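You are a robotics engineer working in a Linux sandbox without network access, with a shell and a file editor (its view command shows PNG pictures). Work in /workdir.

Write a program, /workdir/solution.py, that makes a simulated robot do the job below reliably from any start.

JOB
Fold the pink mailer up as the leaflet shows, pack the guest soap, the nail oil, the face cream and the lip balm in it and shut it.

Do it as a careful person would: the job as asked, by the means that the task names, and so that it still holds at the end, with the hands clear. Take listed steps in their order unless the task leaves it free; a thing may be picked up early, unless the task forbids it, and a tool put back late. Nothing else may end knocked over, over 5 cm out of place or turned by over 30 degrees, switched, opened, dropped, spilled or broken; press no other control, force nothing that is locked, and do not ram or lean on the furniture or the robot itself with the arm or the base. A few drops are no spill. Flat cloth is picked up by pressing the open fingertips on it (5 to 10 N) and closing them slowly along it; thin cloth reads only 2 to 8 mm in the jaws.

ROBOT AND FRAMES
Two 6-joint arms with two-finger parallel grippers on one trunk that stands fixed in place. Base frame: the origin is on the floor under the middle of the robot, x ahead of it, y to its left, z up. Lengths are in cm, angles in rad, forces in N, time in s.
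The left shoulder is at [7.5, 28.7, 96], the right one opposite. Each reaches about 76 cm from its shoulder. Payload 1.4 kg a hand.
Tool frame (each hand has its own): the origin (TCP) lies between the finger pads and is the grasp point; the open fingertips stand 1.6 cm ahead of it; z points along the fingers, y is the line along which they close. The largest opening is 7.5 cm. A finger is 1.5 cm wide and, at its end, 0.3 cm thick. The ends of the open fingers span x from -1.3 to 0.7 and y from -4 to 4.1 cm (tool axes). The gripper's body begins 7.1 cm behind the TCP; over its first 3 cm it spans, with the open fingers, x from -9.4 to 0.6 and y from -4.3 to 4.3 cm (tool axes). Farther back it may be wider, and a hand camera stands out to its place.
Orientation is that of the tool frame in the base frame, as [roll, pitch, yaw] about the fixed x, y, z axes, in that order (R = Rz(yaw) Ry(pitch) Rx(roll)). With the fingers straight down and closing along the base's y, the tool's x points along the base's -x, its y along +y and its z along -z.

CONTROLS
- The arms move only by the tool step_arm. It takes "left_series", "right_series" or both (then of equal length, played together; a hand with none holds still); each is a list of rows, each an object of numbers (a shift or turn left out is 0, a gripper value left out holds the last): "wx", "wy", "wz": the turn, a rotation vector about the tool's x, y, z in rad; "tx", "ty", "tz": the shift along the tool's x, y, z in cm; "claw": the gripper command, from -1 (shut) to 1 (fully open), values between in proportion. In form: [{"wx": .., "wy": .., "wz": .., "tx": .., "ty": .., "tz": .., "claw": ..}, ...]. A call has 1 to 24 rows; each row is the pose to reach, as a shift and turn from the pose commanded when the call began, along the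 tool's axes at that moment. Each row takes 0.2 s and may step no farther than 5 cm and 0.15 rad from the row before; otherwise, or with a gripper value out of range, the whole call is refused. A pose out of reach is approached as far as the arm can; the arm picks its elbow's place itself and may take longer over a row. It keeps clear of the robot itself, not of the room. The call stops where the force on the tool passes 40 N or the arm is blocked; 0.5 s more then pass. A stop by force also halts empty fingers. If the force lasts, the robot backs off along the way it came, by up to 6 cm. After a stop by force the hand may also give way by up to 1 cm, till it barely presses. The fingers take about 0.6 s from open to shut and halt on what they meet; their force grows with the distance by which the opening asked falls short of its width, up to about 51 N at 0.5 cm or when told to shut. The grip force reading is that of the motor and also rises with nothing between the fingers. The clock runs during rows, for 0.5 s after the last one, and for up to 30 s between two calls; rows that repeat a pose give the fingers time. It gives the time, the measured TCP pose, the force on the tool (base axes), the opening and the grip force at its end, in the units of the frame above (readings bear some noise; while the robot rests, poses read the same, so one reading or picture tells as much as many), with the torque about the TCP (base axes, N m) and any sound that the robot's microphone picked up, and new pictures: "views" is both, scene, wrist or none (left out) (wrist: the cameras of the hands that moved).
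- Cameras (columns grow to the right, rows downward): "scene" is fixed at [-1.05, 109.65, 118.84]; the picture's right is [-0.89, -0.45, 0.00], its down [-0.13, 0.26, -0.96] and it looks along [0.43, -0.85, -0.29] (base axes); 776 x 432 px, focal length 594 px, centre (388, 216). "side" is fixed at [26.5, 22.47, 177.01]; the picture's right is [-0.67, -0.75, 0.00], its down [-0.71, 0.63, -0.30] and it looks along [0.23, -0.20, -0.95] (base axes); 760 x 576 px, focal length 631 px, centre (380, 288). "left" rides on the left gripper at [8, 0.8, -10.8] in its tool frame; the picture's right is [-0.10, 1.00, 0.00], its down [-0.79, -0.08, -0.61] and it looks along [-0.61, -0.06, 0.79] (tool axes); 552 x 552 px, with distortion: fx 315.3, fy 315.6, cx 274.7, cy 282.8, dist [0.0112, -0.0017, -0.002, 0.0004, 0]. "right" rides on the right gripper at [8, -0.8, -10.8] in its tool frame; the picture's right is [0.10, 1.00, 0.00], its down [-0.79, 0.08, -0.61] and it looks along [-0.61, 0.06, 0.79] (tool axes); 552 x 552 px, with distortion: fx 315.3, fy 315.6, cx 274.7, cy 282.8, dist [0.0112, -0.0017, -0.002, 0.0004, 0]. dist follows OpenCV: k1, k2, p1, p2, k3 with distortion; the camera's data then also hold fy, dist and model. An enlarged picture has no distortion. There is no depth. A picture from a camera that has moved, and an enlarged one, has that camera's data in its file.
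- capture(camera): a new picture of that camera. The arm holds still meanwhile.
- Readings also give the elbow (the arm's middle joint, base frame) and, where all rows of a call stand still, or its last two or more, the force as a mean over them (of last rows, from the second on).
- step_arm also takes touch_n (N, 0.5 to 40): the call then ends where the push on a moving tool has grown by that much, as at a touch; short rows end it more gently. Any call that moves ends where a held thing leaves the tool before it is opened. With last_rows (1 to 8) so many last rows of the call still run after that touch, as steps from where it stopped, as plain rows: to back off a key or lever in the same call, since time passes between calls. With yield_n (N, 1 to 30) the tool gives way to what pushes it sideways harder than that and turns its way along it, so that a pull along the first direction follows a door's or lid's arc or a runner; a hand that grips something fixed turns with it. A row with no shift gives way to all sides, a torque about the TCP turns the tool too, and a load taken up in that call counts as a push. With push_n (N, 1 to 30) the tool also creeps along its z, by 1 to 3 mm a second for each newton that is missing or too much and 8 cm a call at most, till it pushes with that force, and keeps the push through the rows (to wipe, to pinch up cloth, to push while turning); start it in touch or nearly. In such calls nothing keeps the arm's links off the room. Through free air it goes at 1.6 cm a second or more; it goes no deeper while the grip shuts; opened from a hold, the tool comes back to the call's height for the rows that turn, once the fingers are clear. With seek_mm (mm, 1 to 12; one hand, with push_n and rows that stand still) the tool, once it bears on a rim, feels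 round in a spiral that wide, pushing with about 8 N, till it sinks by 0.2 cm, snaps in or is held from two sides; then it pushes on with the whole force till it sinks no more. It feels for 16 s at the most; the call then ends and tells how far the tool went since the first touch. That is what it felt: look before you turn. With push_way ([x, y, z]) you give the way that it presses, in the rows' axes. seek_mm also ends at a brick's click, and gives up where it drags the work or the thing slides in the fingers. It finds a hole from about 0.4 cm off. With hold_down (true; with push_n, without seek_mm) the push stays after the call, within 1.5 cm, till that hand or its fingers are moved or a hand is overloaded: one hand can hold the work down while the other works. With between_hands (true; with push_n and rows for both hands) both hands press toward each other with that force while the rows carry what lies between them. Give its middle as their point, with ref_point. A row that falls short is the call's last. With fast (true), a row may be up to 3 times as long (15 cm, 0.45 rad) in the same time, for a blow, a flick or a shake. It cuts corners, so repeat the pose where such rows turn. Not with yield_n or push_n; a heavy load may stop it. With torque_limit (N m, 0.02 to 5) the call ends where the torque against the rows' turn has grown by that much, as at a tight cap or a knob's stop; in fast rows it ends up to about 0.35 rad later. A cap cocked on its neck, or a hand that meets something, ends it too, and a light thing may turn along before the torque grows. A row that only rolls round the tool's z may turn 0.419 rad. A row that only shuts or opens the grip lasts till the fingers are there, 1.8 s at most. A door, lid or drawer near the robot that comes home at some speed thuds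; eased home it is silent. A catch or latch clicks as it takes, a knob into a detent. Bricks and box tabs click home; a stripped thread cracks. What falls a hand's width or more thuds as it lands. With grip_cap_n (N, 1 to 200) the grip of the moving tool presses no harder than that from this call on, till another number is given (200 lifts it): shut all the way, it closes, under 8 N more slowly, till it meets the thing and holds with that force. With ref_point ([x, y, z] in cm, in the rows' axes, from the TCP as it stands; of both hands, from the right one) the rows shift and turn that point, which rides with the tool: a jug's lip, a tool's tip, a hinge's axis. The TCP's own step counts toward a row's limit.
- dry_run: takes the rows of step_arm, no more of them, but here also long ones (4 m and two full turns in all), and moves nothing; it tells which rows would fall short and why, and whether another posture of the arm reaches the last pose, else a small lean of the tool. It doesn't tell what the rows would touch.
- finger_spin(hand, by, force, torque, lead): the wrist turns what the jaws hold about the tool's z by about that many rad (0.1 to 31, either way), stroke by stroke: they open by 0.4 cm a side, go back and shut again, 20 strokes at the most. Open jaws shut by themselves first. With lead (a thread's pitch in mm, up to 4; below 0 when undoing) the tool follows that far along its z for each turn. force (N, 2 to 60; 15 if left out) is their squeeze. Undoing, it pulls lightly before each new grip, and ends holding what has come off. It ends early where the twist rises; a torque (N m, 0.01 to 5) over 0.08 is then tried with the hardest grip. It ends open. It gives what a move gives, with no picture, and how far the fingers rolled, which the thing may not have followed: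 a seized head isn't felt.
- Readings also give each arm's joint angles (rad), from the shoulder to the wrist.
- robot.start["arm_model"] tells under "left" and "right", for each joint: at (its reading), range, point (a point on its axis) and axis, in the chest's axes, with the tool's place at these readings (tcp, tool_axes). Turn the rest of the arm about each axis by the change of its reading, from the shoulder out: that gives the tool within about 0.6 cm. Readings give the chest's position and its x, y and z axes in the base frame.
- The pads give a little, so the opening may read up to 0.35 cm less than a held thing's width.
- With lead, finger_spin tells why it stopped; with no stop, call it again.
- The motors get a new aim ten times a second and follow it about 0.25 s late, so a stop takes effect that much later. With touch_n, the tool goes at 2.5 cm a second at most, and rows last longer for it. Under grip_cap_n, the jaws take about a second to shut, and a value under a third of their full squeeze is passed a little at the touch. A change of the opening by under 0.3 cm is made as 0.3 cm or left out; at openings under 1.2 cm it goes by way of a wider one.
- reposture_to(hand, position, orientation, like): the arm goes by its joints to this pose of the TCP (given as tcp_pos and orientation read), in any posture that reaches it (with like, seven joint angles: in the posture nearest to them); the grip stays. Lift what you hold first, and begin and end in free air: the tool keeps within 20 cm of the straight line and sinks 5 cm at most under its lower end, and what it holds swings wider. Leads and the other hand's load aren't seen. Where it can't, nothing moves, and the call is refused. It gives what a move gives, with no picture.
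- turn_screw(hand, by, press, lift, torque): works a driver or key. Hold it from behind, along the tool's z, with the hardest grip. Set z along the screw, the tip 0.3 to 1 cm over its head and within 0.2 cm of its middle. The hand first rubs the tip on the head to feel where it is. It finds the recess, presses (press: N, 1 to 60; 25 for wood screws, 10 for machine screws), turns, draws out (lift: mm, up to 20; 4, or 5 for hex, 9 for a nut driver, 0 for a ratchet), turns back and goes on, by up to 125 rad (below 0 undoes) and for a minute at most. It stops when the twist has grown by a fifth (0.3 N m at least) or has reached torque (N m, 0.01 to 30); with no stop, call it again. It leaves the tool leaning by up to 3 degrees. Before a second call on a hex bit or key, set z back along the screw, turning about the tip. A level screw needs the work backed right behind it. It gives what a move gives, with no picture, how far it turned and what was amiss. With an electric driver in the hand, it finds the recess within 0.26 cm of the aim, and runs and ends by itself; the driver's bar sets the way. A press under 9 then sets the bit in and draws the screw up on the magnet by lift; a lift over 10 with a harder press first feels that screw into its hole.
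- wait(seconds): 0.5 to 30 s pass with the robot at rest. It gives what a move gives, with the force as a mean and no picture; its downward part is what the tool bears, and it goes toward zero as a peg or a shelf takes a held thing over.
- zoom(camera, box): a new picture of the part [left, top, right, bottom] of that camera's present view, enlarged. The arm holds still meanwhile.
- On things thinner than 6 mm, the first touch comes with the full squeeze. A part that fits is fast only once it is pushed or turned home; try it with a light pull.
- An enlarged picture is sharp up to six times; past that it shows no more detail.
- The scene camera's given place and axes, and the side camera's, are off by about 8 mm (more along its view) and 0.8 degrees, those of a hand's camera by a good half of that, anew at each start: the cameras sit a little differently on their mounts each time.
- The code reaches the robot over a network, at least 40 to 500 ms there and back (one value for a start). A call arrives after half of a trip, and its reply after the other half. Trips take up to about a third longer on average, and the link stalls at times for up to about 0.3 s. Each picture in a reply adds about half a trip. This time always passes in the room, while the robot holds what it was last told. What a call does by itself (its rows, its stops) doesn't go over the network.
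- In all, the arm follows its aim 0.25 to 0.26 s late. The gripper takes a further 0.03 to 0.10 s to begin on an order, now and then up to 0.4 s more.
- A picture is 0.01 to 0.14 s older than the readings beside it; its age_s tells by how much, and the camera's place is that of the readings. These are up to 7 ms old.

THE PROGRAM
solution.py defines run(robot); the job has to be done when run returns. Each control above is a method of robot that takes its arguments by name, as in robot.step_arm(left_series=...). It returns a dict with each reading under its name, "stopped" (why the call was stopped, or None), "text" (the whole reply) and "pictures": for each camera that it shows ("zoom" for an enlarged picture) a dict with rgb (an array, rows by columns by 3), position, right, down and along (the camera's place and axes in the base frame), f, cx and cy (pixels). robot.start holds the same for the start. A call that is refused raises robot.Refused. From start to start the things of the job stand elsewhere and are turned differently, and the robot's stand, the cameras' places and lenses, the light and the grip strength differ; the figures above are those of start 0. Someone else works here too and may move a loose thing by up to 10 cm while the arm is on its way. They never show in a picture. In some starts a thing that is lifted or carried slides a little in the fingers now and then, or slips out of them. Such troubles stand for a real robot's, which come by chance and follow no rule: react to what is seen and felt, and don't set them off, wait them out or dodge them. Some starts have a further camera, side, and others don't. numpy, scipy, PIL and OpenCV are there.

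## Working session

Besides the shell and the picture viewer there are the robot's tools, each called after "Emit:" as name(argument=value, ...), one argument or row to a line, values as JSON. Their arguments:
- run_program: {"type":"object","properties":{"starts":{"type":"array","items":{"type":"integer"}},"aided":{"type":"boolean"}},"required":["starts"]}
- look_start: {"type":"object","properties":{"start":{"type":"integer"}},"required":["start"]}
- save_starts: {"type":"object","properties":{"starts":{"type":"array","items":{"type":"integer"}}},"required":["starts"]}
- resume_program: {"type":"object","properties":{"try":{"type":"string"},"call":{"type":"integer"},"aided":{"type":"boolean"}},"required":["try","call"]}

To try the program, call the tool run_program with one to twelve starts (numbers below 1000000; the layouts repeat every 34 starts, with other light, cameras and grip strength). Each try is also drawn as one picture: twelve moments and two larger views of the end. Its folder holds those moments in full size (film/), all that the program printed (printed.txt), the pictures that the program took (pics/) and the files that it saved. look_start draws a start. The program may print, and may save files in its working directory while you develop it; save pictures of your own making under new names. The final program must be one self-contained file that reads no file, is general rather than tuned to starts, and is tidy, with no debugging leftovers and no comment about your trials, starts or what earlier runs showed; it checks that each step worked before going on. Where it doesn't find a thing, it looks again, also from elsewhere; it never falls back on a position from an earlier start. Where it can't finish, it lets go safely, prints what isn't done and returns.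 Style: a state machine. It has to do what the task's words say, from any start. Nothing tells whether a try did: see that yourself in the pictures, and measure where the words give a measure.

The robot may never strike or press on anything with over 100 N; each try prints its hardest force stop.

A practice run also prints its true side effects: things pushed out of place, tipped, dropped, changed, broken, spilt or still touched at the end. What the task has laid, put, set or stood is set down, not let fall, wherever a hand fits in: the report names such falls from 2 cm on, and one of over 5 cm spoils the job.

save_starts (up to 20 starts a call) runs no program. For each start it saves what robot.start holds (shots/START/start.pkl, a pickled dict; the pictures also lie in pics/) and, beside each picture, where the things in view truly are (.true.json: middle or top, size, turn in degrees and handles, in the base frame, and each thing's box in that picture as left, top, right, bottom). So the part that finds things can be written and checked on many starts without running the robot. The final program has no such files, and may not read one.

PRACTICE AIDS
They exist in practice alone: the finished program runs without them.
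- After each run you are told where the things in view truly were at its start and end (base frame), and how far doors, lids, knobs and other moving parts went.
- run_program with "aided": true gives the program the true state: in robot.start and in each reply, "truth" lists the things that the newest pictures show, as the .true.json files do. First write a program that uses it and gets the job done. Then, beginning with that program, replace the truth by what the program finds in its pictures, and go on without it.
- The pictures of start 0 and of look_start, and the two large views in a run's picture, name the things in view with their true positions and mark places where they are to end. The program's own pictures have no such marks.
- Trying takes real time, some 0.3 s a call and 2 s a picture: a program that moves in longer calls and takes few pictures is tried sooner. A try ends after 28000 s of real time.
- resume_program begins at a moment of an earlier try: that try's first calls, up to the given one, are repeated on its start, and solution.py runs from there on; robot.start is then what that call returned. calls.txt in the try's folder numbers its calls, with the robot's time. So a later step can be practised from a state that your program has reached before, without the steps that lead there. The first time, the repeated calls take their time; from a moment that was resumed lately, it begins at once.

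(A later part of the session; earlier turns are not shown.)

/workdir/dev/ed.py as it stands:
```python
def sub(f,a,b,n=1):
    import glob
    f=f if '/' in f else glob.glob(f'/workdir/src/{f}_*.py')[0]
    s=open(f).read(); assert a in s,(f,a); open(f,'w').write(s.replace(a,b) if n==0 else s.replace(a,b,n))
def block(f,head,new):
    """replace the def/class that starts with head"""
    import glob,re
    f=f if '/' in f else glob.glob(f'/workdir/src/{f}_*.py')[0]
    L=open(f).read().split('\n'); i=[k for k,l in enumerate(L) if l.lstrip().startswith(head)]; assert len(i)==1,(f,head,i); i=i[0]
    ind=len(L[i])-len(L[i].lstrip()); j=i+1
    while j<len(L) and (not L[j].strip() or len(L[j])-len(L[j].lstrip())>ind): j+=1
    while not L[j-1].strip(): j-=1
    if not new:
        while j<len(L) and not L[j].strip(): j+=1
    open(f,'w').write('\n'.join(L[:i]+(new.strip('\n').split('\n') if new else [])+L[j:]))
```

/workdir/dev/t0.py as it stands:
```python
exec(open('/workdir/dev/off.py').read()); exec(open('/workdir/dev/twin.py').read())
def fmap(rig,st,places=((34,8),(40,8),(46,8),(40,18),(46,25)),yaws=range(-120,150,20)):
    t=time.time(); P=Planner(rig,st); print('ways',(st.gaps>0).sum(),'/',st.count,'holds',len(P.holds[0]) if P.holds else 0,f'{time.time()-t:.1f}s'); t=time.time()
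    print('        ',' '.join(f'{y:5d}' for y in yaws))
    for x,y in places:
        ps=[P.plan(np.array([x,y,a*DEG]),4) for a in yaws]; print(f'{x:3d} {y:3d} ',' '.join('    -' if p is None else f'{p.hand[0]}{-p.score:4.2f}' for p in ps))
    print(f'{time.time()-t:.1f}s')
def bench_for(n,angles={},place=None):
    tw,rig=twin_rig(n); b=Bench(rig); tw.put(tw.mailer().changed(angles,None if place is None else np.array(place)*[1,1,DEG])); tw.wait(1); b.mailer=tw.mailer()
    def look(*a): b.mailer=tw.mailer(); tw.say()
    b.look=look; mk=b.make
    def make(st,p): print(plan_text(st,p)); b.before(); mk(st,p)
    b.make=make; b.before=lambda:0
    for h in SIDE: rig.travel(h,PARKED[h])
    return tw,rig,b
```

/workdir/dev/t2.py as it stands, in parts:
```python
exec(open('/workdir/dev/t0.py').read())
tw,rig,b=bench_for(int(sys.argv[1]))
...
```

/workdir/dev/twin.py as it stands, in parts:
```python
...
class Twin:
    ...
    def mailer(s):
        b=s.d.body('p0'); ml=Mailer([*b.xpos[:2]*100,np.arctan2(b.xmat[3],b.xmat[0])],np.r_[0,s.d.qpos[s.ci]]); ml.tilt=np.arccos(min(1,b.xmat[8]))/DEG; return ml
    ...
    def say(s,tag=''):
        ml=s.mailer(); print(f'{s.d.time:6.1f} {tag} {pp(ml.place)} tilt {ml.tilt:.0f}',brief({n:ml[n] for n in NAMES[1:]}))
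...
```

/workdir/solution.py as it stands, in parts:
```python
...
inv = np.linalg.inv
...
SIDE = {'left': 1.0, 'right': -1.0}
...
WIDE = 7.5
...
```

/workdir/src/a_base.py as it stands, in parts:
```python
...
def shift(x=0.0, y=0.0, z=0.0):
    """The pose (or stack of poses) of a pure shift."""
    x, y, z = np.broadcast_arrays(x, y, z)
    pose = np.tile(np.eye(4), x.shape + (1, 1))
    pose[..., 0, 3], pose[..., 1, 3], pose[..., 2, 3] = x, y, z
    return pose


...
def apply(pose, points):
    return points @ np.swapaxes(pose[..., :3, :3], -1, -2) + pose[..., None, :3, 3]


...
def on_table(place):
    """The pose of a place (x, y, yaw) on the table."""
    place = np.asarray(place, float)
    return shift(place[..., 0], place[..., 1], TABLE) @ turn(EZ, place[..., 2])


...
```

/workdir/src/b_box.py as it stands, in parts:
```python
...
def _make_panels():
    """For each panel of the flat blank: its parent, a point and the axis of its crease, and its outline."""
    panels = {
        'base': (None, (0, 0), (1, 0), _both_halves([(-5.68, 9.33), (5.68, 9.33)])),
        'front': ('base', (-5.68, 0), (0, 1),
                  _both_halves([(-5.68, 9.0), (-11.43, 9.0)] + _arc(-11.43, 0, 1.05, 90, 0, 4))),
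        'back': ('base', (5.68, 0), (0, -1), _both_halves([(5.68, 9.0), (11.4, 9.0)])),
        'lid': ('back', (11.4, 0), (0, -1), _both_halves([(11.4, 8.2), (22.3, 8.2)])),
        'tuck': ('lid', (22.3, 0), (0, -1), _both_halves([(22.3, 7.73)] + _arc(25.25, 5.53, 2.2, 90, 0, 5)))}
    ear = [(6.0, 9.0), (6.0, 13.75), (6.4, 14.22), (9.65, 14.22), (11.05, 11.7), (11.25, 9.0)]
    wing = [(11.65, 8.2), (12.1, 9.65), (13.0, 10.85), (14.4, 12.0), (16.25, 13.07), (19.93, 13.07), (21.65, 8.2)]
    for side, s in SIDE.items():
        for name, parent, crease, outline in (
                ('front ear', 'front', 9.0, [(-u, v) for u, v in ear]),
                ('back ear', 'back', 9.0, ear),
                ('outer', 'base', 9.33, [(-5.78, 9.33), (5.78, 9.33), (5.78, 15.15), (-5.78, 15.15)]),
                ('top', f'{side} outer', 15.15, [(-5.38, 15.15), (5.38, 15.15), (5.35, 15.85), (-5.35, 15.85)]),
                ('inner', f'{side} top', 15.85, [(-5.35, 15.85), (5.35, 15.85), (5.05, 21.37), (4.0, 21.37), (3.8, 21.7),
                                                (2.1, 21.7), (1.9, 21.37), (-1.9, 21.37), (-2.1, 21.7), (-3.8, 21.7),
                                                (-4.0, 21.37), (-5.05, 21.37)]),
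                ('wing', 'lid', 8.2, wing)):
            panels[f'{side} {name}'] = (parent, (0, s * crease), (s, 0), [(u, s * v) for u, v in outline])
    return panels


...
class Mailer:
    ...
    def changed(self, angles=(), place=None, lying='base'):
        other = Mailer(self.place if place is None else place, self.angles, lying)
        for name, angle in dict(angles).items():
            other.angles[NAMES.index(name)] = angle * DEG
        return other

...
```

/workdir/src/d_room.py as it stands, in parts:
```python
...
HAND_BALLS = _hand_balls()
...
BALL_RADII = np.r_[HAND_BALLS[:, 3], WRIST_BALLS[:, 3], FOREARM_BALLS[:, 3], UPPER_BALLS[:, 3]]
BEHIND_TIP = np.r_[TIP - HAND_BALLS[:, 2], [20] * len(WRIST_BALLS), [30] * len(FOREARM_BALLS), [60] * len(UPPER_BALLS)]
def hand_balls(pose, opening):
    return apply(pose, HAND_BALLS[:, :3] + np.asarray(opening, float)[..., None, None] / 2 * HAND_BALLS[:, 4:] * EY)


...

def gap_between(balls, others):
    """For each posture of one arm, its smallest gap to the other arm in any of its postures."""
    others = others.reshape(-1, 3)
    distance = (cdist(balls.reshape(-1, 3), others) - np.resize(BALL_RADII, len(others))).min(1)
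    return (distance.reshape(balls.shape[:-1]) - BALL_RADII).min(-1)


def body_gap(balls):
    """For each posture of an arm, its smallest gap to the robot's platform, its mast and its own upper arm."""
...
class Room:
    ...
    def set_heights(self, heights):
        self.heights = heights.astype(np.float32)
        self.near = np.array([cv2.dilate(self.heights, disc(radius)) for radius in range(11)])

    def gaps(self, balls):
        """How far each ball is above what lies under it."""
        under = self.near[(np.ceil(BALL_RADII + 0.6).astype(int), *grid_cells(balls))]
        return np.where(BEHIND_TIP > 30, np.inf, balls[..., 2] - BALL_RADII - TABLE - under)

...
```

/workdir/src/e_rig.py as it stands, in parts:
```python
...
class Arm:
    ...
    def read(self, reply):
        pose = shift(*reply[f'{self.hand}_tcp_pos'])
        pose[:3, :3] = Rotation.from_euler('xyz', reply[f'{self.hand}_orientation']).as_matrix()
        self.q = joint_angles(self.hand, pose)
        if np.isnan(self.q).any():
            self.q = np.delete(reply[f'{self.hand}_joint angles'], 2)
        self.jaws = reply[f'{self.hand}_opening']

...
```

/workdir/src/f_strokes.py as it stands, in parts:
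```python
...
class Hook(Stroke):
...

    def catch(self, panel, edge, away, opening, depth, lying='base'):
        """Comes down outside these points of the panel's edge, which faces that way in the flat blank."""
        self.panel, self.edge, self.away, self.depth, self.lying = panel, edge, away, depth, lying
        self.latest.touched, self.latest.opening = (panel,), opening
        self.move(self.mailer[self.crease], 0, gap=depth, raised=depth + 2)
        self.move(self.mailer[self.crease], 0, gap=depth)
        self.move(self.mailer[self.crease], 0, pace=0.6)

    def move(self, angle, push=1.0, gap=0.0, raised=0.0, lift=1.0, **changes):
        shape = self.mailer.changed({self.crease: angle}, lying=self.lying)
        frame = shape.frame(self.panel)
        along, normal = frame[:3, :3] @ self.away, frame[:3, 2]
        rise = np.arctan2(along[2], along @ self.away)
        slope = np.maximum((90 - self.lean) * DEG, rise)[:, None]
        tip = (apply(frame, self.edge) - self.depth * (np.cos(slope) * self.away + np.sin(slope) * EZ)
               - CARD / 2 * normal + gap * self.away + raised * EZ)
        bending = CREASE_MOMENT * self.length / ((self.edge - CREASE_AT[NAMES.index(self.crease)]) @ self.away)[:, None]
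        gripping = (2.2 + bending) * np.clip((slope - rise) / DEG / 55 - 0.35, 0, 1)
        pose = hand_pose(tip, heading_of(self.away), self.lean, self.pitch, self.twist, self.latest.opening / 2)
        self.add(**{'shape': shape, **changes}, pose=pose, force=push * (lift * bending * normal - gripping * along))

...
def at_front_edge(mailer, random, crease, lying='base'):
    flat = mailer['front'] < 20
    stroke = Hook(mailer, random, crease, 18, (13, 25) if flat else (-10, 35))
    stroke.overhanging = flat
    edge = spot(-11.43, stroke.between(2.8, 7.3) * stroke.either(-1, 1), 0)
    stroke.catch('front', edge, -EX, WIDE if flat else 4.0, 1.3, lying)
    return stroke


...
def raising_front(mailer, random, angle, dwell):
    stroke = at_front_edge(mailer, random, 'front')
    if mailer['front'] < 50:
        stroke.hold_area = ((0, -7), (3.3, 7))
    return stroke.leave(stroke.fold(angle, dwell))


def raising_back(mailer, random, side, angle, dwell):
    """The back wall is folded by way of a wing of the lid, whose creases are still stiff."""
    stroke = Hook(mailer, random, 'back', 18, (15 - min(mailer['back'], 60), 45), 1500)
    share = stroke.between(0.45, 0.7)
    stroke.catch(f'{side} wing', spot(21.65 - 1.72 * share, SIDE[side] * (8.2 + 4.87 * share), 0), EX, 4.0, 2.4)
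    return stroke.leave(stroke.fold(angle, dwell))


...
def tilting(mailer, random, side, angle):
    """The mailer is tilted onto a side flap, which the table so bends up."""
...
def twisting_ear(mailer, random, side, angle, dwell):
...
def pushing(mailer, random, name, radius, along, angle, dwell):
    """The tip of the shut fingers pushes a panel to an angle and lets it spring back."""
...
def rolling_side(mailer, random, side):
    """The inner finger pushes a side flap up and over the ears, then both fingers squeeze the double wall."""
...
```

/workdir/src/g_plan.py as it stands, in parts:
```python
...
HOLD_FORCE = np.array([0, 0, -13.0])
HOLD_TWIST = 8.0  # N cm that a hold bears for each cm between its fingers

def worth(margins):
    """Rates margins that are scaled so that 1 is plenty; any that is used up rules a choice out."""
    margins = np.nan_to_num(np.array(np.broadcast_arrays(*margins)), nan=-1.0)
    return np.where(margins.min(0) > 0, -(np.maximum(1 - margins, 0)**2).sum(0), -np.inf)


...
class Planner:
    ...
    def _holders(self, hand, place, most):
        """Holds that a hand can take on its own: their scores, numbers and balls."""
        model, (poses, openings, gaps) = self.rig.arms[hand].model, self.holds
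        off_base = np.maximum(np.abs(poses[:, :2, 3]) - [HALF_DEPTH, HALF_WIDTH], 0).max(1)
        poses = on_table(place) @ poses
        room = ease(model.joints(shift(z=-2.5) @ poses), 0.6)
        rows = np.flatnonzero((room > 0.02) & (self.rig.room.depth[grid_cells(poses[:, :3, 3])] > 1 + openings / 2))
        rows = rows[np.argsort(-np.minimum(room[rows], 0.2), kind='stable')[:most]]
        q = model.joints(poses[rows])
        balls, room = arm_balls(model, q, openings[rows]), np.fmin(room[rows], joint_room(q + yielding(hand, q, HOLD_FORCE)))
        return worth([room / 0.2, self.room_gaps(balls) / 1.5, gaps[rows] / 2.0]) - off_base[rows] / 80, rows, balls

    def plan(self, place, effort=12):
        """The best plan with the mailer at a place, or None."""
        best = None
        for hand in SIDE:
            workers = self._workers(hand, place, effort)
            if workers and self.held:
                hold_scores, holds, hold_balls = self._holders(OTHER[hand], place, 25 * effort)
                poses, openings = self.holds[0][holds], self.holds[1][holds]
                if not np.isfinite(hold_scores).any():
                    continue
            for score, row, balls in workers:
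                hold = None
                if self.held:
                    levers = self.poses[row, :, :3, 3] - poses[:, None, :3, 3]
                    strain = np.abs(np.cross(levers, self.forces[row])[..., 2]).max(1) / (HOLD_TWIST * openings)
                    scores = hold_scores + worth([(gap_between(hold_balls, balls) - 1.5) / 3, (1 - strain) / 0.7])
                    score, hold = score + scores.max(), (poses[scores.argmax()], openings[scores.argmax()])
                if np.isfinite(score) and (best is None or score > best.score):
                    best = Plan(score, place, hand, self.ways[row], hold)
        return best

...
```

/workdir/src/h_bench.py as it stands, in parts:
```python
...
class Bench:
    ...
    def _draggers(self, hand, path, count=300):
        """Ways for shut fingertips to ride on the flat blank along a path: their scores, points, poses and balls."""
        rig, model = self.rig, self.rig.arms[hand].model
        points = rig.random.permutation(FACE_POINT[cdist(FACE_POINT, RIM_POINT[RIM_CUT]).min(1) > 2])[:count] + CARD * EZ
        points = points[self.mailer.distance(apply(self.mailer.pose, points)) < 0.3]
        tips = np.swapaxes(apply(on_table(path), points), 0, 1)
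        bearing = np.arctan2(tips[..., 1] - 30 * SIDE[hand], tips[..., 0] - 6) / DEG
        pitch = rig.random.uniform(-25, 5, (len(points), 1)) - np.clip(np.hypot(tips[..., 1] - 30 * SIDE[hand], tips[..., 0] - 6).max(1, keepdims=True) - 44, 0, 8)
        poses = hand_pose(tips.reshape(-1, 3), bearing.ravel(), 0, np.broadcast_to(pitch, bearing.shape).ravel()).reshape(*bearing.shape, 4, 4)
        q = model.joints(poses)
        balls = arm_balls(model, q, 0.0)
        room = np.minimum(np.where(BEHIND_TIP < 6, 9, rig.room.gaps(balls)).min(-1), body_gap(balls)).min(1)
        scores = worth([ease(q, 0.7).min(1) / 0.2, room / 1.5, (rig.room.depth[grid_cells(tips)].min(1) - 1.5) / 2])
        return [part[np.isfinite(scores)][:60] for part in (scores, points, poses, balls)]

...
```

```bash
cd /workdir && python - <<'EOF'
exec(open('dev/ed.py').read())
block('d','def gap_between(','''
def _outer_balls():
    """Enough of the balls to tell how near two arms are."""
    middles, chosen = hand_balls(np.eye(4), WIDE), []
    for k in np.argsort(-HAND_BALLS[:, 3], kind='stable'):
        if all(np.linalg.norm(middles[k] - middles[j]) + HAND_BALLS[k, 3] - HAND_BALLS[j, 3] > 2.5 for j in chosen):
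            chosen.append(k)
    return np.r_[chosen, 0, 1, len(HAND_BALLS):len(BALL_RADII)]


OUTER_BALLS = _outer_balls()


def gap_between(balls, others):
    """For each posture of one arm, its smallest gap to the other arm in any of its postures."""
    balls, others, radii = balls[..., OUTER_BALLS, :], others[..., OUTER_BALLS, :].reshape(-1, 3), BALL_RADII[OUTER_BALLS]
    apart = np.unique(np.round(others / 1.5) @ [1e6, 1e3, 1] + np.resize(radii, len(others)) / 10, return_index=True)[1]
    distance = (cdist(balls.reshape(-1, 3), others[apart]) - radii[apart % len(radii)]).min(1)
    return (distance.reshape(balls.shape[:-1]) - radii).min(-1)
''')
sub('g','''                    scores = hold_scores + worth([(gap_between(hold_balls, balls) - 1.5) / 3, (1 - strain) / 0.7])
''','''                    scores = hold_scores + worth([(1 - strain) / 0.7])
                    scores[gap_between(hold_balls, balls[len(balls) // 2]) < 1.5] = -np.inf
                    free = np.isfinite(scores)
                    scores[free] += worth([(gap_between(hold_balls[free], balls) - 1.5) / 3])
''')
sub('g',"                hold = None\n","                hold = None\n                if best is not None and score < best.score:\n                    break\n")
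sub('f',"        shape = self.mailer.changed({self.crease: angle}, lying=self.lying)\n","        shape = self.mailer.changed({self.crease: angle}, lying=self.lying)\n        opening = np.interp(angle, [15, 50], [WIDE, 2.5])\n")
sub('f',"self.latest.opening / 2)","opening / 2)")
sub('f',"**changes}, pose=pose, force","**changes}, pose=pose, opening=opening, force")
sub('f',"self.latest.touched, self.latest.opening = (panel,), opening","self.latest.touched = (panel,)")
sub('f',"away, opening, depth, lying","away, depth, lying")
sub('f',"WIDE if flat else 4.0, ",""); sub('f',"EX, 4.0, 2.4","EX, 2.4")
EOF
cat > /tmp/b.py <<'EOF'
exec(open('/workdir/dev/t0.py').read()); print(len(OUTER_BALLS),len(BALL_RADII))
n=int(sys.argv[1]); tw,rig,b=bench_for(n,dict(back=35)); tw.say(); t=time.time()
for a in (100,150):
    st=raising_front(b.mailer,rig.random,a,5); fmap(rig,st,((35,8),(35,15),(37,22)),range(-40,50,10))
st=raising_front(b.mailer.changed(dict(front=52)),rig.random,a,5); fmap(rig,st,((35,8),(35,15),(37,22)),range(-40,50,10))
EOF
timeout 200 python -u /tmp/b.py 4
```

```text
37 66
   6.2  (42.20 14.60 -5.0) tilt 0 back=31 lid=-1
ways 534 / 600 holds 5112 0.5s
           -40   -30   -20   -10     0    10    20    30    40
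 35   8  l0.59 l1.06     - r1.66 r2.21 r1.33 l2.29     - r0.94
 35  15  l0.50 l0.28 l0.36 r1.76 r1.75 r1.33 r0.74     - r1.04
 37  22  l0.06 l0.18 l0.40 r1.39 r0.98 r0.35 r0.34 r0.43 r0.51
1.6s
ways 528 / 600 holds 3435 0.4s
           -40   -30   -20   -10     0    10    20    30    40
 35   8  l1.18 l1.26     -     -     -     -     -     - r0.79
 35  15  l1.06 l0.72 l0.69     -     -     -     -     - r0.83
 37  22  l0.12 l0.19 l0.44 r1.56 r1.50 r0.99     -     - r1.09
1.7s
ways 531 / 600 holds 3123 0.4s
           -40   -30   -20   -10     0    10    20    30    40
 35   8  l0.41 l0.41 l0.40 r0.52 r0.52 r0.50 l0.76 r0.15 r0.15
 35  15  l0.40 l0.22 r0.71 l0.52 r0.51 r0.53 r0.34 r0.34 r0.17
 37  22  l0.09 l0.36 l0.40 l0.52 l0.52 r0.41 r0.46 r0.17 r0.17
1.5s
```

```bash
cd /workdir && python - <<'EOF'
exec(open('dev/ed.py').read())
sub('g',"-13.0","-17.0"); sub('g',"HOLD_TWIST = 8.0","HOLD_TWIST = 10.0"); sub('f',"(2.2 + bending)","(2.2 + bending / 2)")
sub('g',"shift(z=-2.5)","shift(z=-3)")
sub('h',"        room = np.minimum(np.where(BEHIND_TIP < 6, 9, rig.room.gaps(balls)).min(-1), body_gap(balls)).min(1)\n",
"        card = self.mailer.distance(apply(self.mailer.pose @ inv(on_table(path)), balls)) - BALL_RADII\n        room = np.minimum(np.where(BEHIND_TIP < 6, 9, np.minimum(card, rig.room.gaps(balls))).min(-1), body_gap(balls)).min(1)\n")
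EOF
cat > /tmp/b.py <<'EOF'
exec(open('/workdir/dev/t0.py').read())
n=int(sys.argv[1]); tw,rig,b=bench_for(n,dict(back=35)); rig.room.set_heights(np.where(rig.room.depth<0,-5,0)); R=rig.random; m=b.mailer
P=((32,5),(32,20),(39,5),(39,20),(45,15)); Y=range(-80,130,20)
def go(t,st): print('==',t); fmap(rig,st,P,Y)
m=m.changed(dict(front=85)); go('back L',raising_back(m,R,'left',148,10)); go('back R',raising_back(m,R,'right',148,10))
m=m.changed(dict(back=85))
for s in SIDE: go('front ear '+s,twisting_ear(m,R,s,152,10))
for s in SIDE: go('back ear '+s,pushing(m,R,s+' back ear',4.2,(7.3,9.3),155,10))
m=m.changed({f'{s} {k} ear':88 for s in SIDE for k in ('front','back')})
for s in SIDE: go('tilt '+s,tilting(m,R,s,60))
for s in SIDE: go('roll '+s,rolling_side(m.changed({s+' outer':27}),R,s))
EOF
timeout 550 python -u /tmp/b.py 4 | grep -v '^  *-80'
```

```text
== back L
ways 661 / 1500 holds 1105 0.6s
 32   5  r1.83     -     -     - l0.38 l0.34     -     -     -     -     -
 32  20      -     -     -     - l0.63 l0.22     -     -     -     -     -
 39   5      -     -     -     - l0.89 l0.43 l0.36     -     -     -     -
 39  20      -     -     - l2.01 l0.83 l0.52 l0.37     -     -     -     -
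 45  15      -     -     -     -     - l0.89 l0.96 l1.20     -     -     -
1.0s
== back R
ways 634 / 1500 holds 1061 0.6s
 32   5      -     -     - r0.34 r0.79     -     - l2.56     -     -     -
 32  20      -     -     - r0.34 l0.41 l0.59     -     -     -     -     -
 39   5      -     - r0.36 r0.79 r1.37     -     -     - l1.42     -     -
 39  20      -     - r0.36 l0.48     -     -     -     -     -     - l1.86
 45  15  r1.29 r0.88 r0.56 r1.43     -     -     -     -     - l0.36 l0.11
1.4s
== front ear left
ways 142 / 400 holds 3119 0.5s
 32   5      - l0.63 l0.60 l0.13 l0.71     -     -     -     -     -     -
 32  20      -     - l0.58 l0.11 l0.38     -     -     -     -     -     -
 39   5  l0.28 l0.00 l0.00 l0.00 l0.14 r0.32     -     - l1.50     -     -
 39  20      - l0.45 l0.00 l0.00 l0.00 l0.07     -     -     -     -     -
 45  15      - l0.04 l0.00 l0.00 l0.00 l0.74     -     -     - l1.55 l0.84
1.4s
== front ear right
ways 143 / 400 holds 3096 0.5s
 32   5      -     -     -     -     -     - r1.40     -     -     - l1.81
 32  20      -     -     -     - l2.04     -     -     -     -     -     -
 39   5      -     - l0.66 l0.54     - r0.02 r0.02 r0.02 r0.11     -     -
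 39  20      -     - l0.50 l0.30 l0.24     - r0.71     -     -     -     -
 45  15      -     - l0.15 l0.24 l0.24 r0.25     -     -     -     -     -
1.1s
== back ear left
ways 213 / 30000 holds 3145 0.3s
 32   5  l3.03 l1.07 l0.34 l0.24 l0.46     -     -     -     -     -     -
 32  20      - l1.32 l0.35 l0.20 l0.22 l0.67     -     -     -     -     -
 39   5      - l2.42 l0.86 l0.29 l0.19 l0.46     -     -     -     -     -
 39  20      -     - l1.18 l0.17 l0.22 l0.62 l1.33     -     -     -     -
 45  15      -     - l1.78 l0.29 l0.23 l0.14 l0.69     - l1.14 r1.22 r0.50
0.8s
== back ear right
ways 192 / 30000 holds 3158 0.3s
 32   5      -     -     - r1.15 r0.43 r0.18 r0.47     -     -     -     -
 32  20      -     - r1.50 r0.20 r0.24 r1.49 r1.06     -     -     - l1.87
 39   5      - r0.91 r0.49 r0.25 r0.11 r0.18 r0.96     -     -     -     -
 39  20      - r0.34 r0.09 r0.16 r0.19 r0.21     -     -     -     -     -
 45  15  r0.14 r0.10 r0.09 r0.09 r0.19 r0.65     -     -     -     -     -
0.8s
== tilt left
ways 321 / 500 holds 0 0.0s
 32   5      - l0.62 l0.00 l0.00 l0.27 l1.08     -     -     -     - l1.23
 32  20      -     - l0.11 l0.03 l0.49 l1.12     -     -     -     - l0.38
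 39   5      -     - l0.26 l0.00 l0.00 l0.17     - r0.41 l0.14 r0.10 l0.11
 39  20      -     -     - l0.05 l0.00 l0.07 l1.25 l1.88     - l0.01 l0.00
 45  15      -     -     - l0.05 l0.00 l0.01 l0.29 l0.72 l0.16 l0.00 l0.00
0.5s
== tilt right
ways 306 / 500 holds 0 0.0s
 32   5      -     -     -     - r0.07 r0.00 r0.00     -     -     -     -
 32  20      -     -     - l1.08 l0.19 r0.07 r0.02     -     -     -     -
 39   5  l0.22 l0.16 l0.03 r0.27 r0.00 r0.00 r0.02     -     -     -     -
 39  20      - l1.03 l0.01 l0.00 l0.62 r0.33     -     -     -     -     -
 45  15  l0.23 l0.00 l0.00 l0.10 r0.69 r0.49     -     -     -     -     -
0.6s
== roll left
ways 0 / 600 holds 1959 1.2s
 32   5      -     -     -     -     -     -     -     -     -     -     -
 32  20      -     -     -     -     -     -     -     -     -     -     -
 39   5      -     -     -     -     -     -     -     -     -     -     -
 39  20      -     -     -     -     -     -     -     -     -     -     -
 45  15      -     -     -     -     -     -     -     -     -     -     -
0.2s
== roll right
ways 0 / 600 holds 1969 1.2s
 32   5      -     -     -     -     -     -     -     -     -     -     -
 32  20      -     -     -     -     -     -     -     -     -     -     -
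 39   5      -     -     -     -     -     -     -     -     -     -     -
 39  20      -     -     -     -     -     -     -     -     -     -     -
 45  15      -     -     -     -     -     -     -     -     -     -     -
0.2s
```

```bash
cd /workdir && ls . src dev && wc -l src/*.py && cat src/a_base.py src/b_box.py
```

```text
.:
dev
lg.sh
mk.sh
pics
rs.sh
runs
shots
solution.py
src
start0

dev:
armfit.py
armfit2.py
box.py
caldata.pkl
cam.py
dbg.py
devc.py
e1.py
e2.py
e3.py
e4.py
e5.py
e6.py
e7.py
e8.py
ed.py
f1.py
f2.py
f3.py
f4.py
fake.py
g1.py
g2.py
guard.pkl
head.py
kin.py
m.py
off.py
pnp.pkl
pnp.py
press.pkl
rooms.pkl
sheet.py
t0.py
t1.py
t2.py
t3.py
tool_starts.py
tw.py
twin.py
x.py

src:
a_base.py
b_box.py
c_vision.py
d_room.py
e_rig.py
f_strokes.py
g_plan.py
h_bench.py
  198 src/a_base.py
  154 src/b_box.py
  272 src/c_vision.py
  119 src/d_room.py
  184 src/e_rig.py
  293 src/f_strokes.py
  130 src/g_plan.py
  164 src/h_bench.py
 1514 total
"""Folds the pink mailer, packs the four things in it and shuts it.

Lengths are in cm. A pose is a 4x4 matrix. The mailer's own frame has its origin in the middle
of its base, u from the front wall to the back wall, v to the left and z up from the table.
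"""
import contextlib
import dataclasses
import itertools

import cv2
import numpy as np
from scipy import ndimage
from scipy.spatial import ConvexHull
from scipy.spatial.distance import cdist
from scipy.spatial.transform import Rotation

# ---------------------------------------------------------------- geometry

EX, EY, EZ = np.eye(3)
DEG = np.pi / 180
TABLE = 74.0


def shift(x=0.0, y=0.0, z=0.0):
    """The pose (or stack of poses) of a pure shift."""
    x, y, z = np.broadcast_arrays(x, y, z)
    pose = np.tile(np.eye(4), x.shape + (1, 1))
    pose[..., 0, 3], pose[..., 1, 3], pose[..., 2, 3] = x, y, z
    return pose


def turn(axis, angle):
    """The pose (or stack of poses) of a turn about a unit axis through the origin."""
    x, y, z = axis
    cross = np.array([[0, -z, y, 0], [z, 0, -x, 0], [-y, x, 0, 0], [0, 0, 0, 0]], float)
    angle = np.asarray(angle, float)[..., None, None]
    return np.eye(4) + np.sin(angle) * cross + (1 - np.cos(angle)) * (cross @ cross)


def nudge(six):
    """The pose of a shift and a rotation vector."""
    pose = shift(*six[:3])
    pose[:3, :3] = Rotation.from_rotvec(six[3:]).as_matrix()
    return pose


def as_six(pose):
    """The shift and rotation vector of a pose (or stack of poses)."""
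    return np.concatenate([pose[..., :3, 3], Rotation.from_matrix(pose[..., :3, :3]).as_rotvec()], -1)


def apply(pose, points):
    return points @ np.swapaxes(pose[..., :3, :3], -1, -2) + pose[..., None, :3, 3]


def unit(vectors):
    return vectors / (np.linalg.norm(vectors, axis=-1, keepdims=True) + 1e-12)


def wrap(angle):
    return (angle + np.pi) % (2 * np.pi) - np.pi


def on_table(place):
    """The pose of a place (x, y, yaw) on the table."""
    place = np.asarray(place, float)
    return shift(place[..., 0], place[..., 1], TABLE) @ turn(EZ, place[..., 2])


inv = np.linalg.inv
DOWN = turn(EY, np.pi)


class Trouble(Exception):
    """A step could not be carried out."""


# ---------------------------------------------------------------- the arms

SIDE = {'left': 1.0, 'right': -1.0}
OTHER = {'left': 'right', 'right': 'left'}
JOINT_LOW = np.array([-2.583, -1.536, 0.42, -1.536, 0.2, -2.059])
JOINT_HIGH = np.array([3.019, 2.059, 2.75, 1.536, 2.94, 2.059])
JOINT_STIFFNESS = np.array([7000, 7000, 7500, 1100, 1100, 900])  # N cm for each rad
UPPER_ARM, FOREARM, FOREARM_RISE, WRIST_LINK = 26.4, 24.5, 6.0, 7.4
WRIST_TO_TCP = np.array([4.4, 0.0, 16.63])
TIP = 1.6
WIDE = 7.5


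def link_poses(hand, q):
    """The poses of the six links at joint angles q; the last is the tool's."""
    s = SIDE[hand]
    q = np.moveaxis(np.asarray(q, float), -1, 0)
    steps = (shift(6, 30 * s, 96) @ turn(EZ, -s * q[0]),
             shift(2) @ turn(EY, q[1]),
             shift(z=UPPER_ARM) @ turn(EY, q[2] - np.pi / 2),
             shift(FOREARM, 0, FOREARM_RISE) @ turn(EY, q[3] - np.pi / 2),
             shift(z=-WRIST_LINK) @ turn(EX, s * (q[4] - np.pi / 2)),
             turn(EZ, s * q[5]) @ DOWN @ shift(*WRIST_TO_TCP))
    return list(itertools.accumulate(steps, np.matmul))


def tool_pose(hand, q):
    return link_poses(hand, q)[-1]


def joint_angles(hand, pose):
    """Inverse kinematics; NaN where the pose is too far away."""
    s = SIDE[hand]
    wrist = (pose @ shift(*-WRIST_TO_TCP))[..., :3, 3] - [6, 30 * s, 96]
    bearing = np.arctan2(wrist[..., 1], wrist[..., 0])
    m = turn(EZ, -bearing) @ pose @ DOWN
    pitch = np.arctan2(m[..., 0, 2], m[..., 2, 2])
    lean = -np.arcsin(np.clip(m[..., 1, 2], -1, 1))
    roll = np.arctan2(m[..., 1, 0], m[..., 1, 1])
    out = np.hypot(wrist[..., 0], wrist[..., 1]) - 2 + WRIST_LINK * np.sin(pitch)
    up = wrist[..., 2] + WRIST_LINK * np.cos(pitch)
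    span, fore = np.hypot(out, up), np.hypot(FOREARM, FOREARM_RISE)
    with np.errstate(invalid='ignore'):
        shoulder = np.arctan2(out, up) - np.arccos((UPPER_ARM**2 + span**2 - fore**2) / (2 * UPPER_ARM * span))
        elbow = np.arccos((span**2 - UPPER_ARM**2 - fore**2) / (2 * UPPER_ARM * fore))
    elbow = elbow + np.arctan2(FOREARM_RISE, FOREARM)
    return np.stack([-s * bearing, shoulder, elbow, pitch - shoulder - elbow + np.pi, s * lean + np.pi / 2, s * roll], -1)


def joint_room(q):
    """How far (rad) the joints are from their nearest limit."""
    return np.nan_to_num(np.minimum(q - JOINT_LOW, JOINT_HIGH - q), nan=-9.0).min(-1)


def ease(q, elbow=0.85):
    """Like joint_room, but a stretched arm, which is less exact, counts as a limit too."""
    return np.fmin(joint_room(q), q[..., 2] - elbow)


def gravity_torques(hand, q):
    """The torques (N m) that the arm's weight puts on its joints."""
    links = link_poses(hand, q)
    at = [link[..., :3, 3] for link in links]
    masses = ((1, (at[1] + at[2]) / 2, 1.24), (2, (at[2] + at[3]) / 2, 0.85), (3, (at[3] + at[4]) / 2, 0.46),
              (4, at[4], 0.35), (4, at[4] + 6 * links[5][..., :3, 2], 0.7))
    torques = np.zeros(np.shape(q))
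    for j in range(1, 5):
        axis = links[j][..., :3, 1] if j < 4 else SIDE[hand] * links[j][..., :3, 0]
        lever = sum(mass * (middle - at[j]) for link, middle, mass in masses if link >= j)
        torques[..., j] = 0.0981 * (lever[..., 0] * axis[..., 1] - lever[..., 1] * axis[..., 0])
    return torques


def yielding(hand, q, force):
    """How far the soft joints give when the fingertips push with a force (N)."""
    links, s = link_poses(hand, q), SIDE[hand]
    axes = np.stack([link[..., :3, :3] @ axis for link, axis in zip(links, (-s * EZ, EY, EY, EY, s * EX, -s * EZ))], -2)
    pivots = np.stack([link[..., :3, 3] for link in links[:5] + links[4:5]], -2)
    moves = np.cross(axes, apply(links[5], TIP * EZ[None]) - pivots)
    return (moves * np.asarray(force)[..., None, :]).sum(-1) / JOINT_STIFFNESS


class ArmModel:
    """Where a tool and its camera truly are, given the motors' angles."""

    OFFSET, SAG, PLAY, BACKLASH, FOOT, MOUNT = (slice(k, k + 6) for k in range(0, 36, 6))
    USUAL = np.r_[np.zeros(6), np.array([0, .05, .05, .35, .35, 0, 0, .05, 0, .1, .22, 0,
                                         -.17, -.04, 0, -.04, -.07, -.03]) * DEG, 0, 0, 0, 0, -DEG, 0, np.zeros(6)]
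    SPREAD = np.r_[np.array([.4, .7, .7, 2.5, 2, 2, .001, .04, .05, .15, .15, .001, .001, .05, .03, .1, .1, .001,
                             .08, .04, .03, .05, .06, .06]) * DEG,
                   1, .4, .8, .6 * DEG, .6 * DEG, .3 * DEG, .6, .6, .6, .4 * DEG, .4 * DEG, .5 * DEG]

    def __init__(self, hand, camera_mount):
        self.hand = hand
        self.camera_mount = camera_mount
        self.errors = self.USUAL.copy()

    def _foot(self, errors):
        foot = shift(6, 30 * SIDE[self.hand], 90)
        return foot @ nudge(errors[self.FOOT]) @ inv(foot)

    def _bend(self, q, errors):
        load = gravity_torques(self.hand, q)
        return errors[self.OFFSET] + errors[self.SAG] * load + errors[self.PLAY] * np.tanh(load / 0.1)

    def links(self, q, way=0.0, errors=None):
        errors = self.errors if errors is None else errors
        foot = self._foot(errors)
        return [foot @ link for link in link_poses(self.hand, q + self._bend(q, errors) + errors[self.BACKLASH] * way)]

    def tool(self, q, way=0.0):
        return self.links(q, way)[-1]

    def camera(self, q, way=0.0, errors=None):
        errors = self.errors if errors is None else errors
        return self.links(q, way, errors)[-1] @ self.camera_mount @ nudge(errors[self.MOUNT])

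    def joints(self, pose):
        """The motor angles that bring the tool to a true pose."""
        true = joint_angles(self.hand, inv(self._foot(self.errors)) @ pose)
        return true - self._bend(true - self.errors[self.OFFSET], self.errors)


# ---------------------------------------------------------------- the mailer

CARD = 0.2
HALF_DEPTH, HALF_WIDTH = 5.68, 9.33


def _arc(u, v, radius, first, last, count):
    return [(u + radius * np.cos(a), v + radius * np.sin(a)) for a in np.linspace(first, last, count) * DEG]


def _both_halves(half):
    return half + [(u, -v) for u, v in half[::-1] if abs(v) > 1e-6]


def _make_panels():
    """For each panel of the flat blank: its parent, a point and the axis of its crease, and its outline."""
    panels = {
        'base': (None, (0, 0), (1, 0), _both_halves([(-5.68, 9.33), (5.68, 9.33)])),
        'front': ('base', (-5.68, 0), (0, 1),
                  _both_halves([(-5.68, 9.0), (-11.43, 9.0)] + _arc(-11.43, 0, 1.05, 90, 0, 4))),
        'back': ('base', (5.68, 0), (0, -1), _both_halves([(5.68, 9.0), (11.4, 9.0)])),
        'lid': ('back', (11.4, 0), (0, -1), _both_halves([(11.4, 8.2), (22.3, 8.2)])),
        'tuck': ('lid', (22.3, 0), (0, -1), _both_halves([(22.3, 7.73)] + _arc(25.25, 5.53, 2.2, 90, 0, 5)))}
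    ear = [(6.0, 9.0), (6.0, 13.75), (6.4, 14.22), (9.65, 14.22), (11.05, 11.7), (11.25, 9.0)]
    wing = [(11.65, 8.2), (12.1, 9.65), (13.0, 10.85), (14.4, 12.0), (16.25, 13.07), (19.93, 13.07), (21.65, 8.2)]
    for side, s in SIDE.items():
        for name, parent, crease, outline in (
                ('front ear', 'front', 9.0, [(-u, v) for u, v in ear]),
                ('back ear', 'back', 9.0, ear),
                ('outer', 'base', 9.33, [(-5.78, 9.33), (5.78, 9.33), (5.78, 15.15), (-5.78, 15.15)]),
                ('top', f'{side} outer', 15.15, [(-5.38, 15.15), (5.38, 15.15), (5.35, 15.85), (-5.35, 15.85)]),
                ('inner', f'{side} top', 15.85, [(-5.35, 15.85), (5.35, 15.85), (5.05, 21.37), (4.0, 21.37), (3.8, 21.7),
                                                (2.1, 21.7), (1.9, 21.37), (-1.9, 21.37), (-2.1, 21.7), (-3.8, 21.7),
                                                (-4.0, 21.37), (-5.05, 21.37)]),
                ('wing', 'lid', 8.2, wing)):
            panels[f'{side} {name}'] = (parent, (0, s * crease), (s, 0), [(u, s * v) for u, v in outline])
    return panels


PANELS = _make_panels()
NAMES = list(PANELS)
PARENT = [NAMES.index(p[0]) if p[0] else -1 for p in PANELS.values()]
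CREASE_AT = np.array([(*p[1], 0.0) for p in PANELS.values()])
CREASE_AXIS = np.array([(*p[2], 0.0) for p in PANELS.values()])
OUTLINES = [np.array([(u, v, 0.0) for u, v in p[3]]) for p in PANELS.values()]
HULLS = [ConvexHull(outline[:, :2]).equations for outline in OUTLINES]


def _ancestry():
    """[i, j] tells whether panel i moves with the crease of panel j."""
    moves = np.eye(len(NAMES), dtype=bool)
    for i in range(1, len(NAMES)):
        moves[i] |= moves[PARENT[i]]
    return moves


def _panel_chart():
    chart = np.full((1000, 1000), 255, np.uint8)
    for i, outline in enumerate(OUTLINES):
        cv2.fillPoly(chart, [np.round((outline[:, :2] + [15, 25]) * 320).astype(np.int32)], i, shift=4)
    return chart


MOVES_WITH = _ancestry()
PANEL_CHART = _panel_chart()


def panel_at(points):
    """The number of the panel at these points of the flat blank; 255 off it."""
    cell = np.clip(np.nan_to_num((points[..., :2] + [15, 25]) * 20 + 0.5), 0, 999).astype(int)
    return PANEL_CHART[cell[..., 1], cell[..., 0]]


def _rim_samples(spacing=0.5):
    """Points along all outlines: their panel, place, outward direction, and whether they lie on a cut edge."""
    rows = []
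    for i, outline in enumerate(OUTLINES):
        ends = np.roll(outline, -1, 0)
        winding = np.sign(np.cross(outline, ends)[:, 2].sum())
        for a, b in zip(outline, ends):
            count = int(np.linalg.norm(b - a) / spacing)
            outward = winding * np.cross(unit(b - a), EZ)
            rows += [(i, a + (b - a) * (k + 0.5) / count, outward) for k in range(count)]
    panel, point, outward = map(np.array, zip(*rows))
    return panel, point, outward, panel_at(point + 0.12 * outward) == 255


def _face_samples():
    points = np.array([(u, v, 0.0) for u in np.arange(-11.3, 28) for v in np.arange(-21.0, 22)])
    panel = panel_at(points)
    return np.r_[panel[panel != 255], RIM_PANEL[RIM_CUT]], np.r_[points[panel != 255], RIM_POINT[RIM_CUT]]


RIM_PANEL, RIM_POINT, RIM_OUT, RIM_CUT = _rim_samples()
FACE_PANEL, FACE_POINT = _face_samples()


class Mailer:
    """The mailer's place (x, y, yaw), its creases' angles (in degrees when indexed) and the panel that it lies on."""

    def __init__(self, place, angles=None, lying='base'):
        self.place = np.array(place, float)
        self.lying = lying
        self.angles = np.zeros(len(NAMES)) if angles is None else np.array(angles, float)

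    def __getitem__(self, name):
        return self.angles[NAMES.index(name)] / DEG

    def changed(self, angles=(), place=None, lying='base'):
        other = Mailer(self.place if place is None else place, self.angles, lying)
        for name, angle in dict(angles).items():
            other.angles[NAMES.index(name)] = angle * DEG
        return other

    @property
    def pose(self):
        return on_table(self.place)

    def frames(self):
        """For each panel, the pose that takes it from the flat blank to where it is."""
        folds = np.tile(np.eye(4), (len(NAMES), 1, 1))
        folds[:, :3, :3] = Rotation.from_rotvec(CREASE_AXIS * self.angles[:, None]).as_matrix()
        folds[:, :3, 3] = CREASE_AT - np.einsum('nij,nj->ni', folds[:, :3, :3], CREASE_AT)
        for i in range(1, len(NAMES)):
            folds[i] = folds[PARENT[i]] @ folds[i]
        return self.pose @ shift(z=CARD / 2) @ inv(folds[NAMES.index(self.lying)]) @ folds

    def frame(self, name):
        """One panel's pose in the mailer's own frame."""
        return inv(self.pose) @ self.frames()[NAMES.index(name)]

    def points(self):
        """Points all over the card."""
        return apply(self.frames()[FACE_PANEL], FACE_POINT[:, None])[:, 0]

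    def distance(self, points, panels=NAMES):
        """How far points are from the card."""
        flat = np.ascontiguousarray(points.reshape(-1, 3).T, np.float32)
        nearest = np.full(flat.shape[1], np.inf, np.float32)
        for name, back, hull in zip(NAMES, inv(self.frames()), HULLS):
            if name in panels:
                planes = np.r_[back[2:3], hull @ back[[0, 1, 3]]].astype(np.float32)
                beyond = planes[:, :3] @ flat + planes[:, 3:]
                nearest = np.minimum(nearest, beyond[0]**2 + np.maximum(beyond[1:].max(0), 0)**2)
        return np.sqrt(nearest).reshape(points.shape[:-1]) - CARD / 2

    def by_crease(self, name, along, radius, angle=None, behind=0.0):
        """A point of the mailer's frame on a panel folded to an angle, or so far behind its outer face."""
        i = NAMES.index(name)
        shape = self if angle is None else self.changed({name: angle})
        flat = CREASE_AT[i] + np.multiply.outer(along, np.abs(CREASE_AXIS[i])) + radius * np.cross(EZ, CREASE_AXIS[i])
        return apply(inv(self.pose) @ shape.frames()[i], np.atleast_2d(flat - (behind + CARD / 2) * EZ))
```

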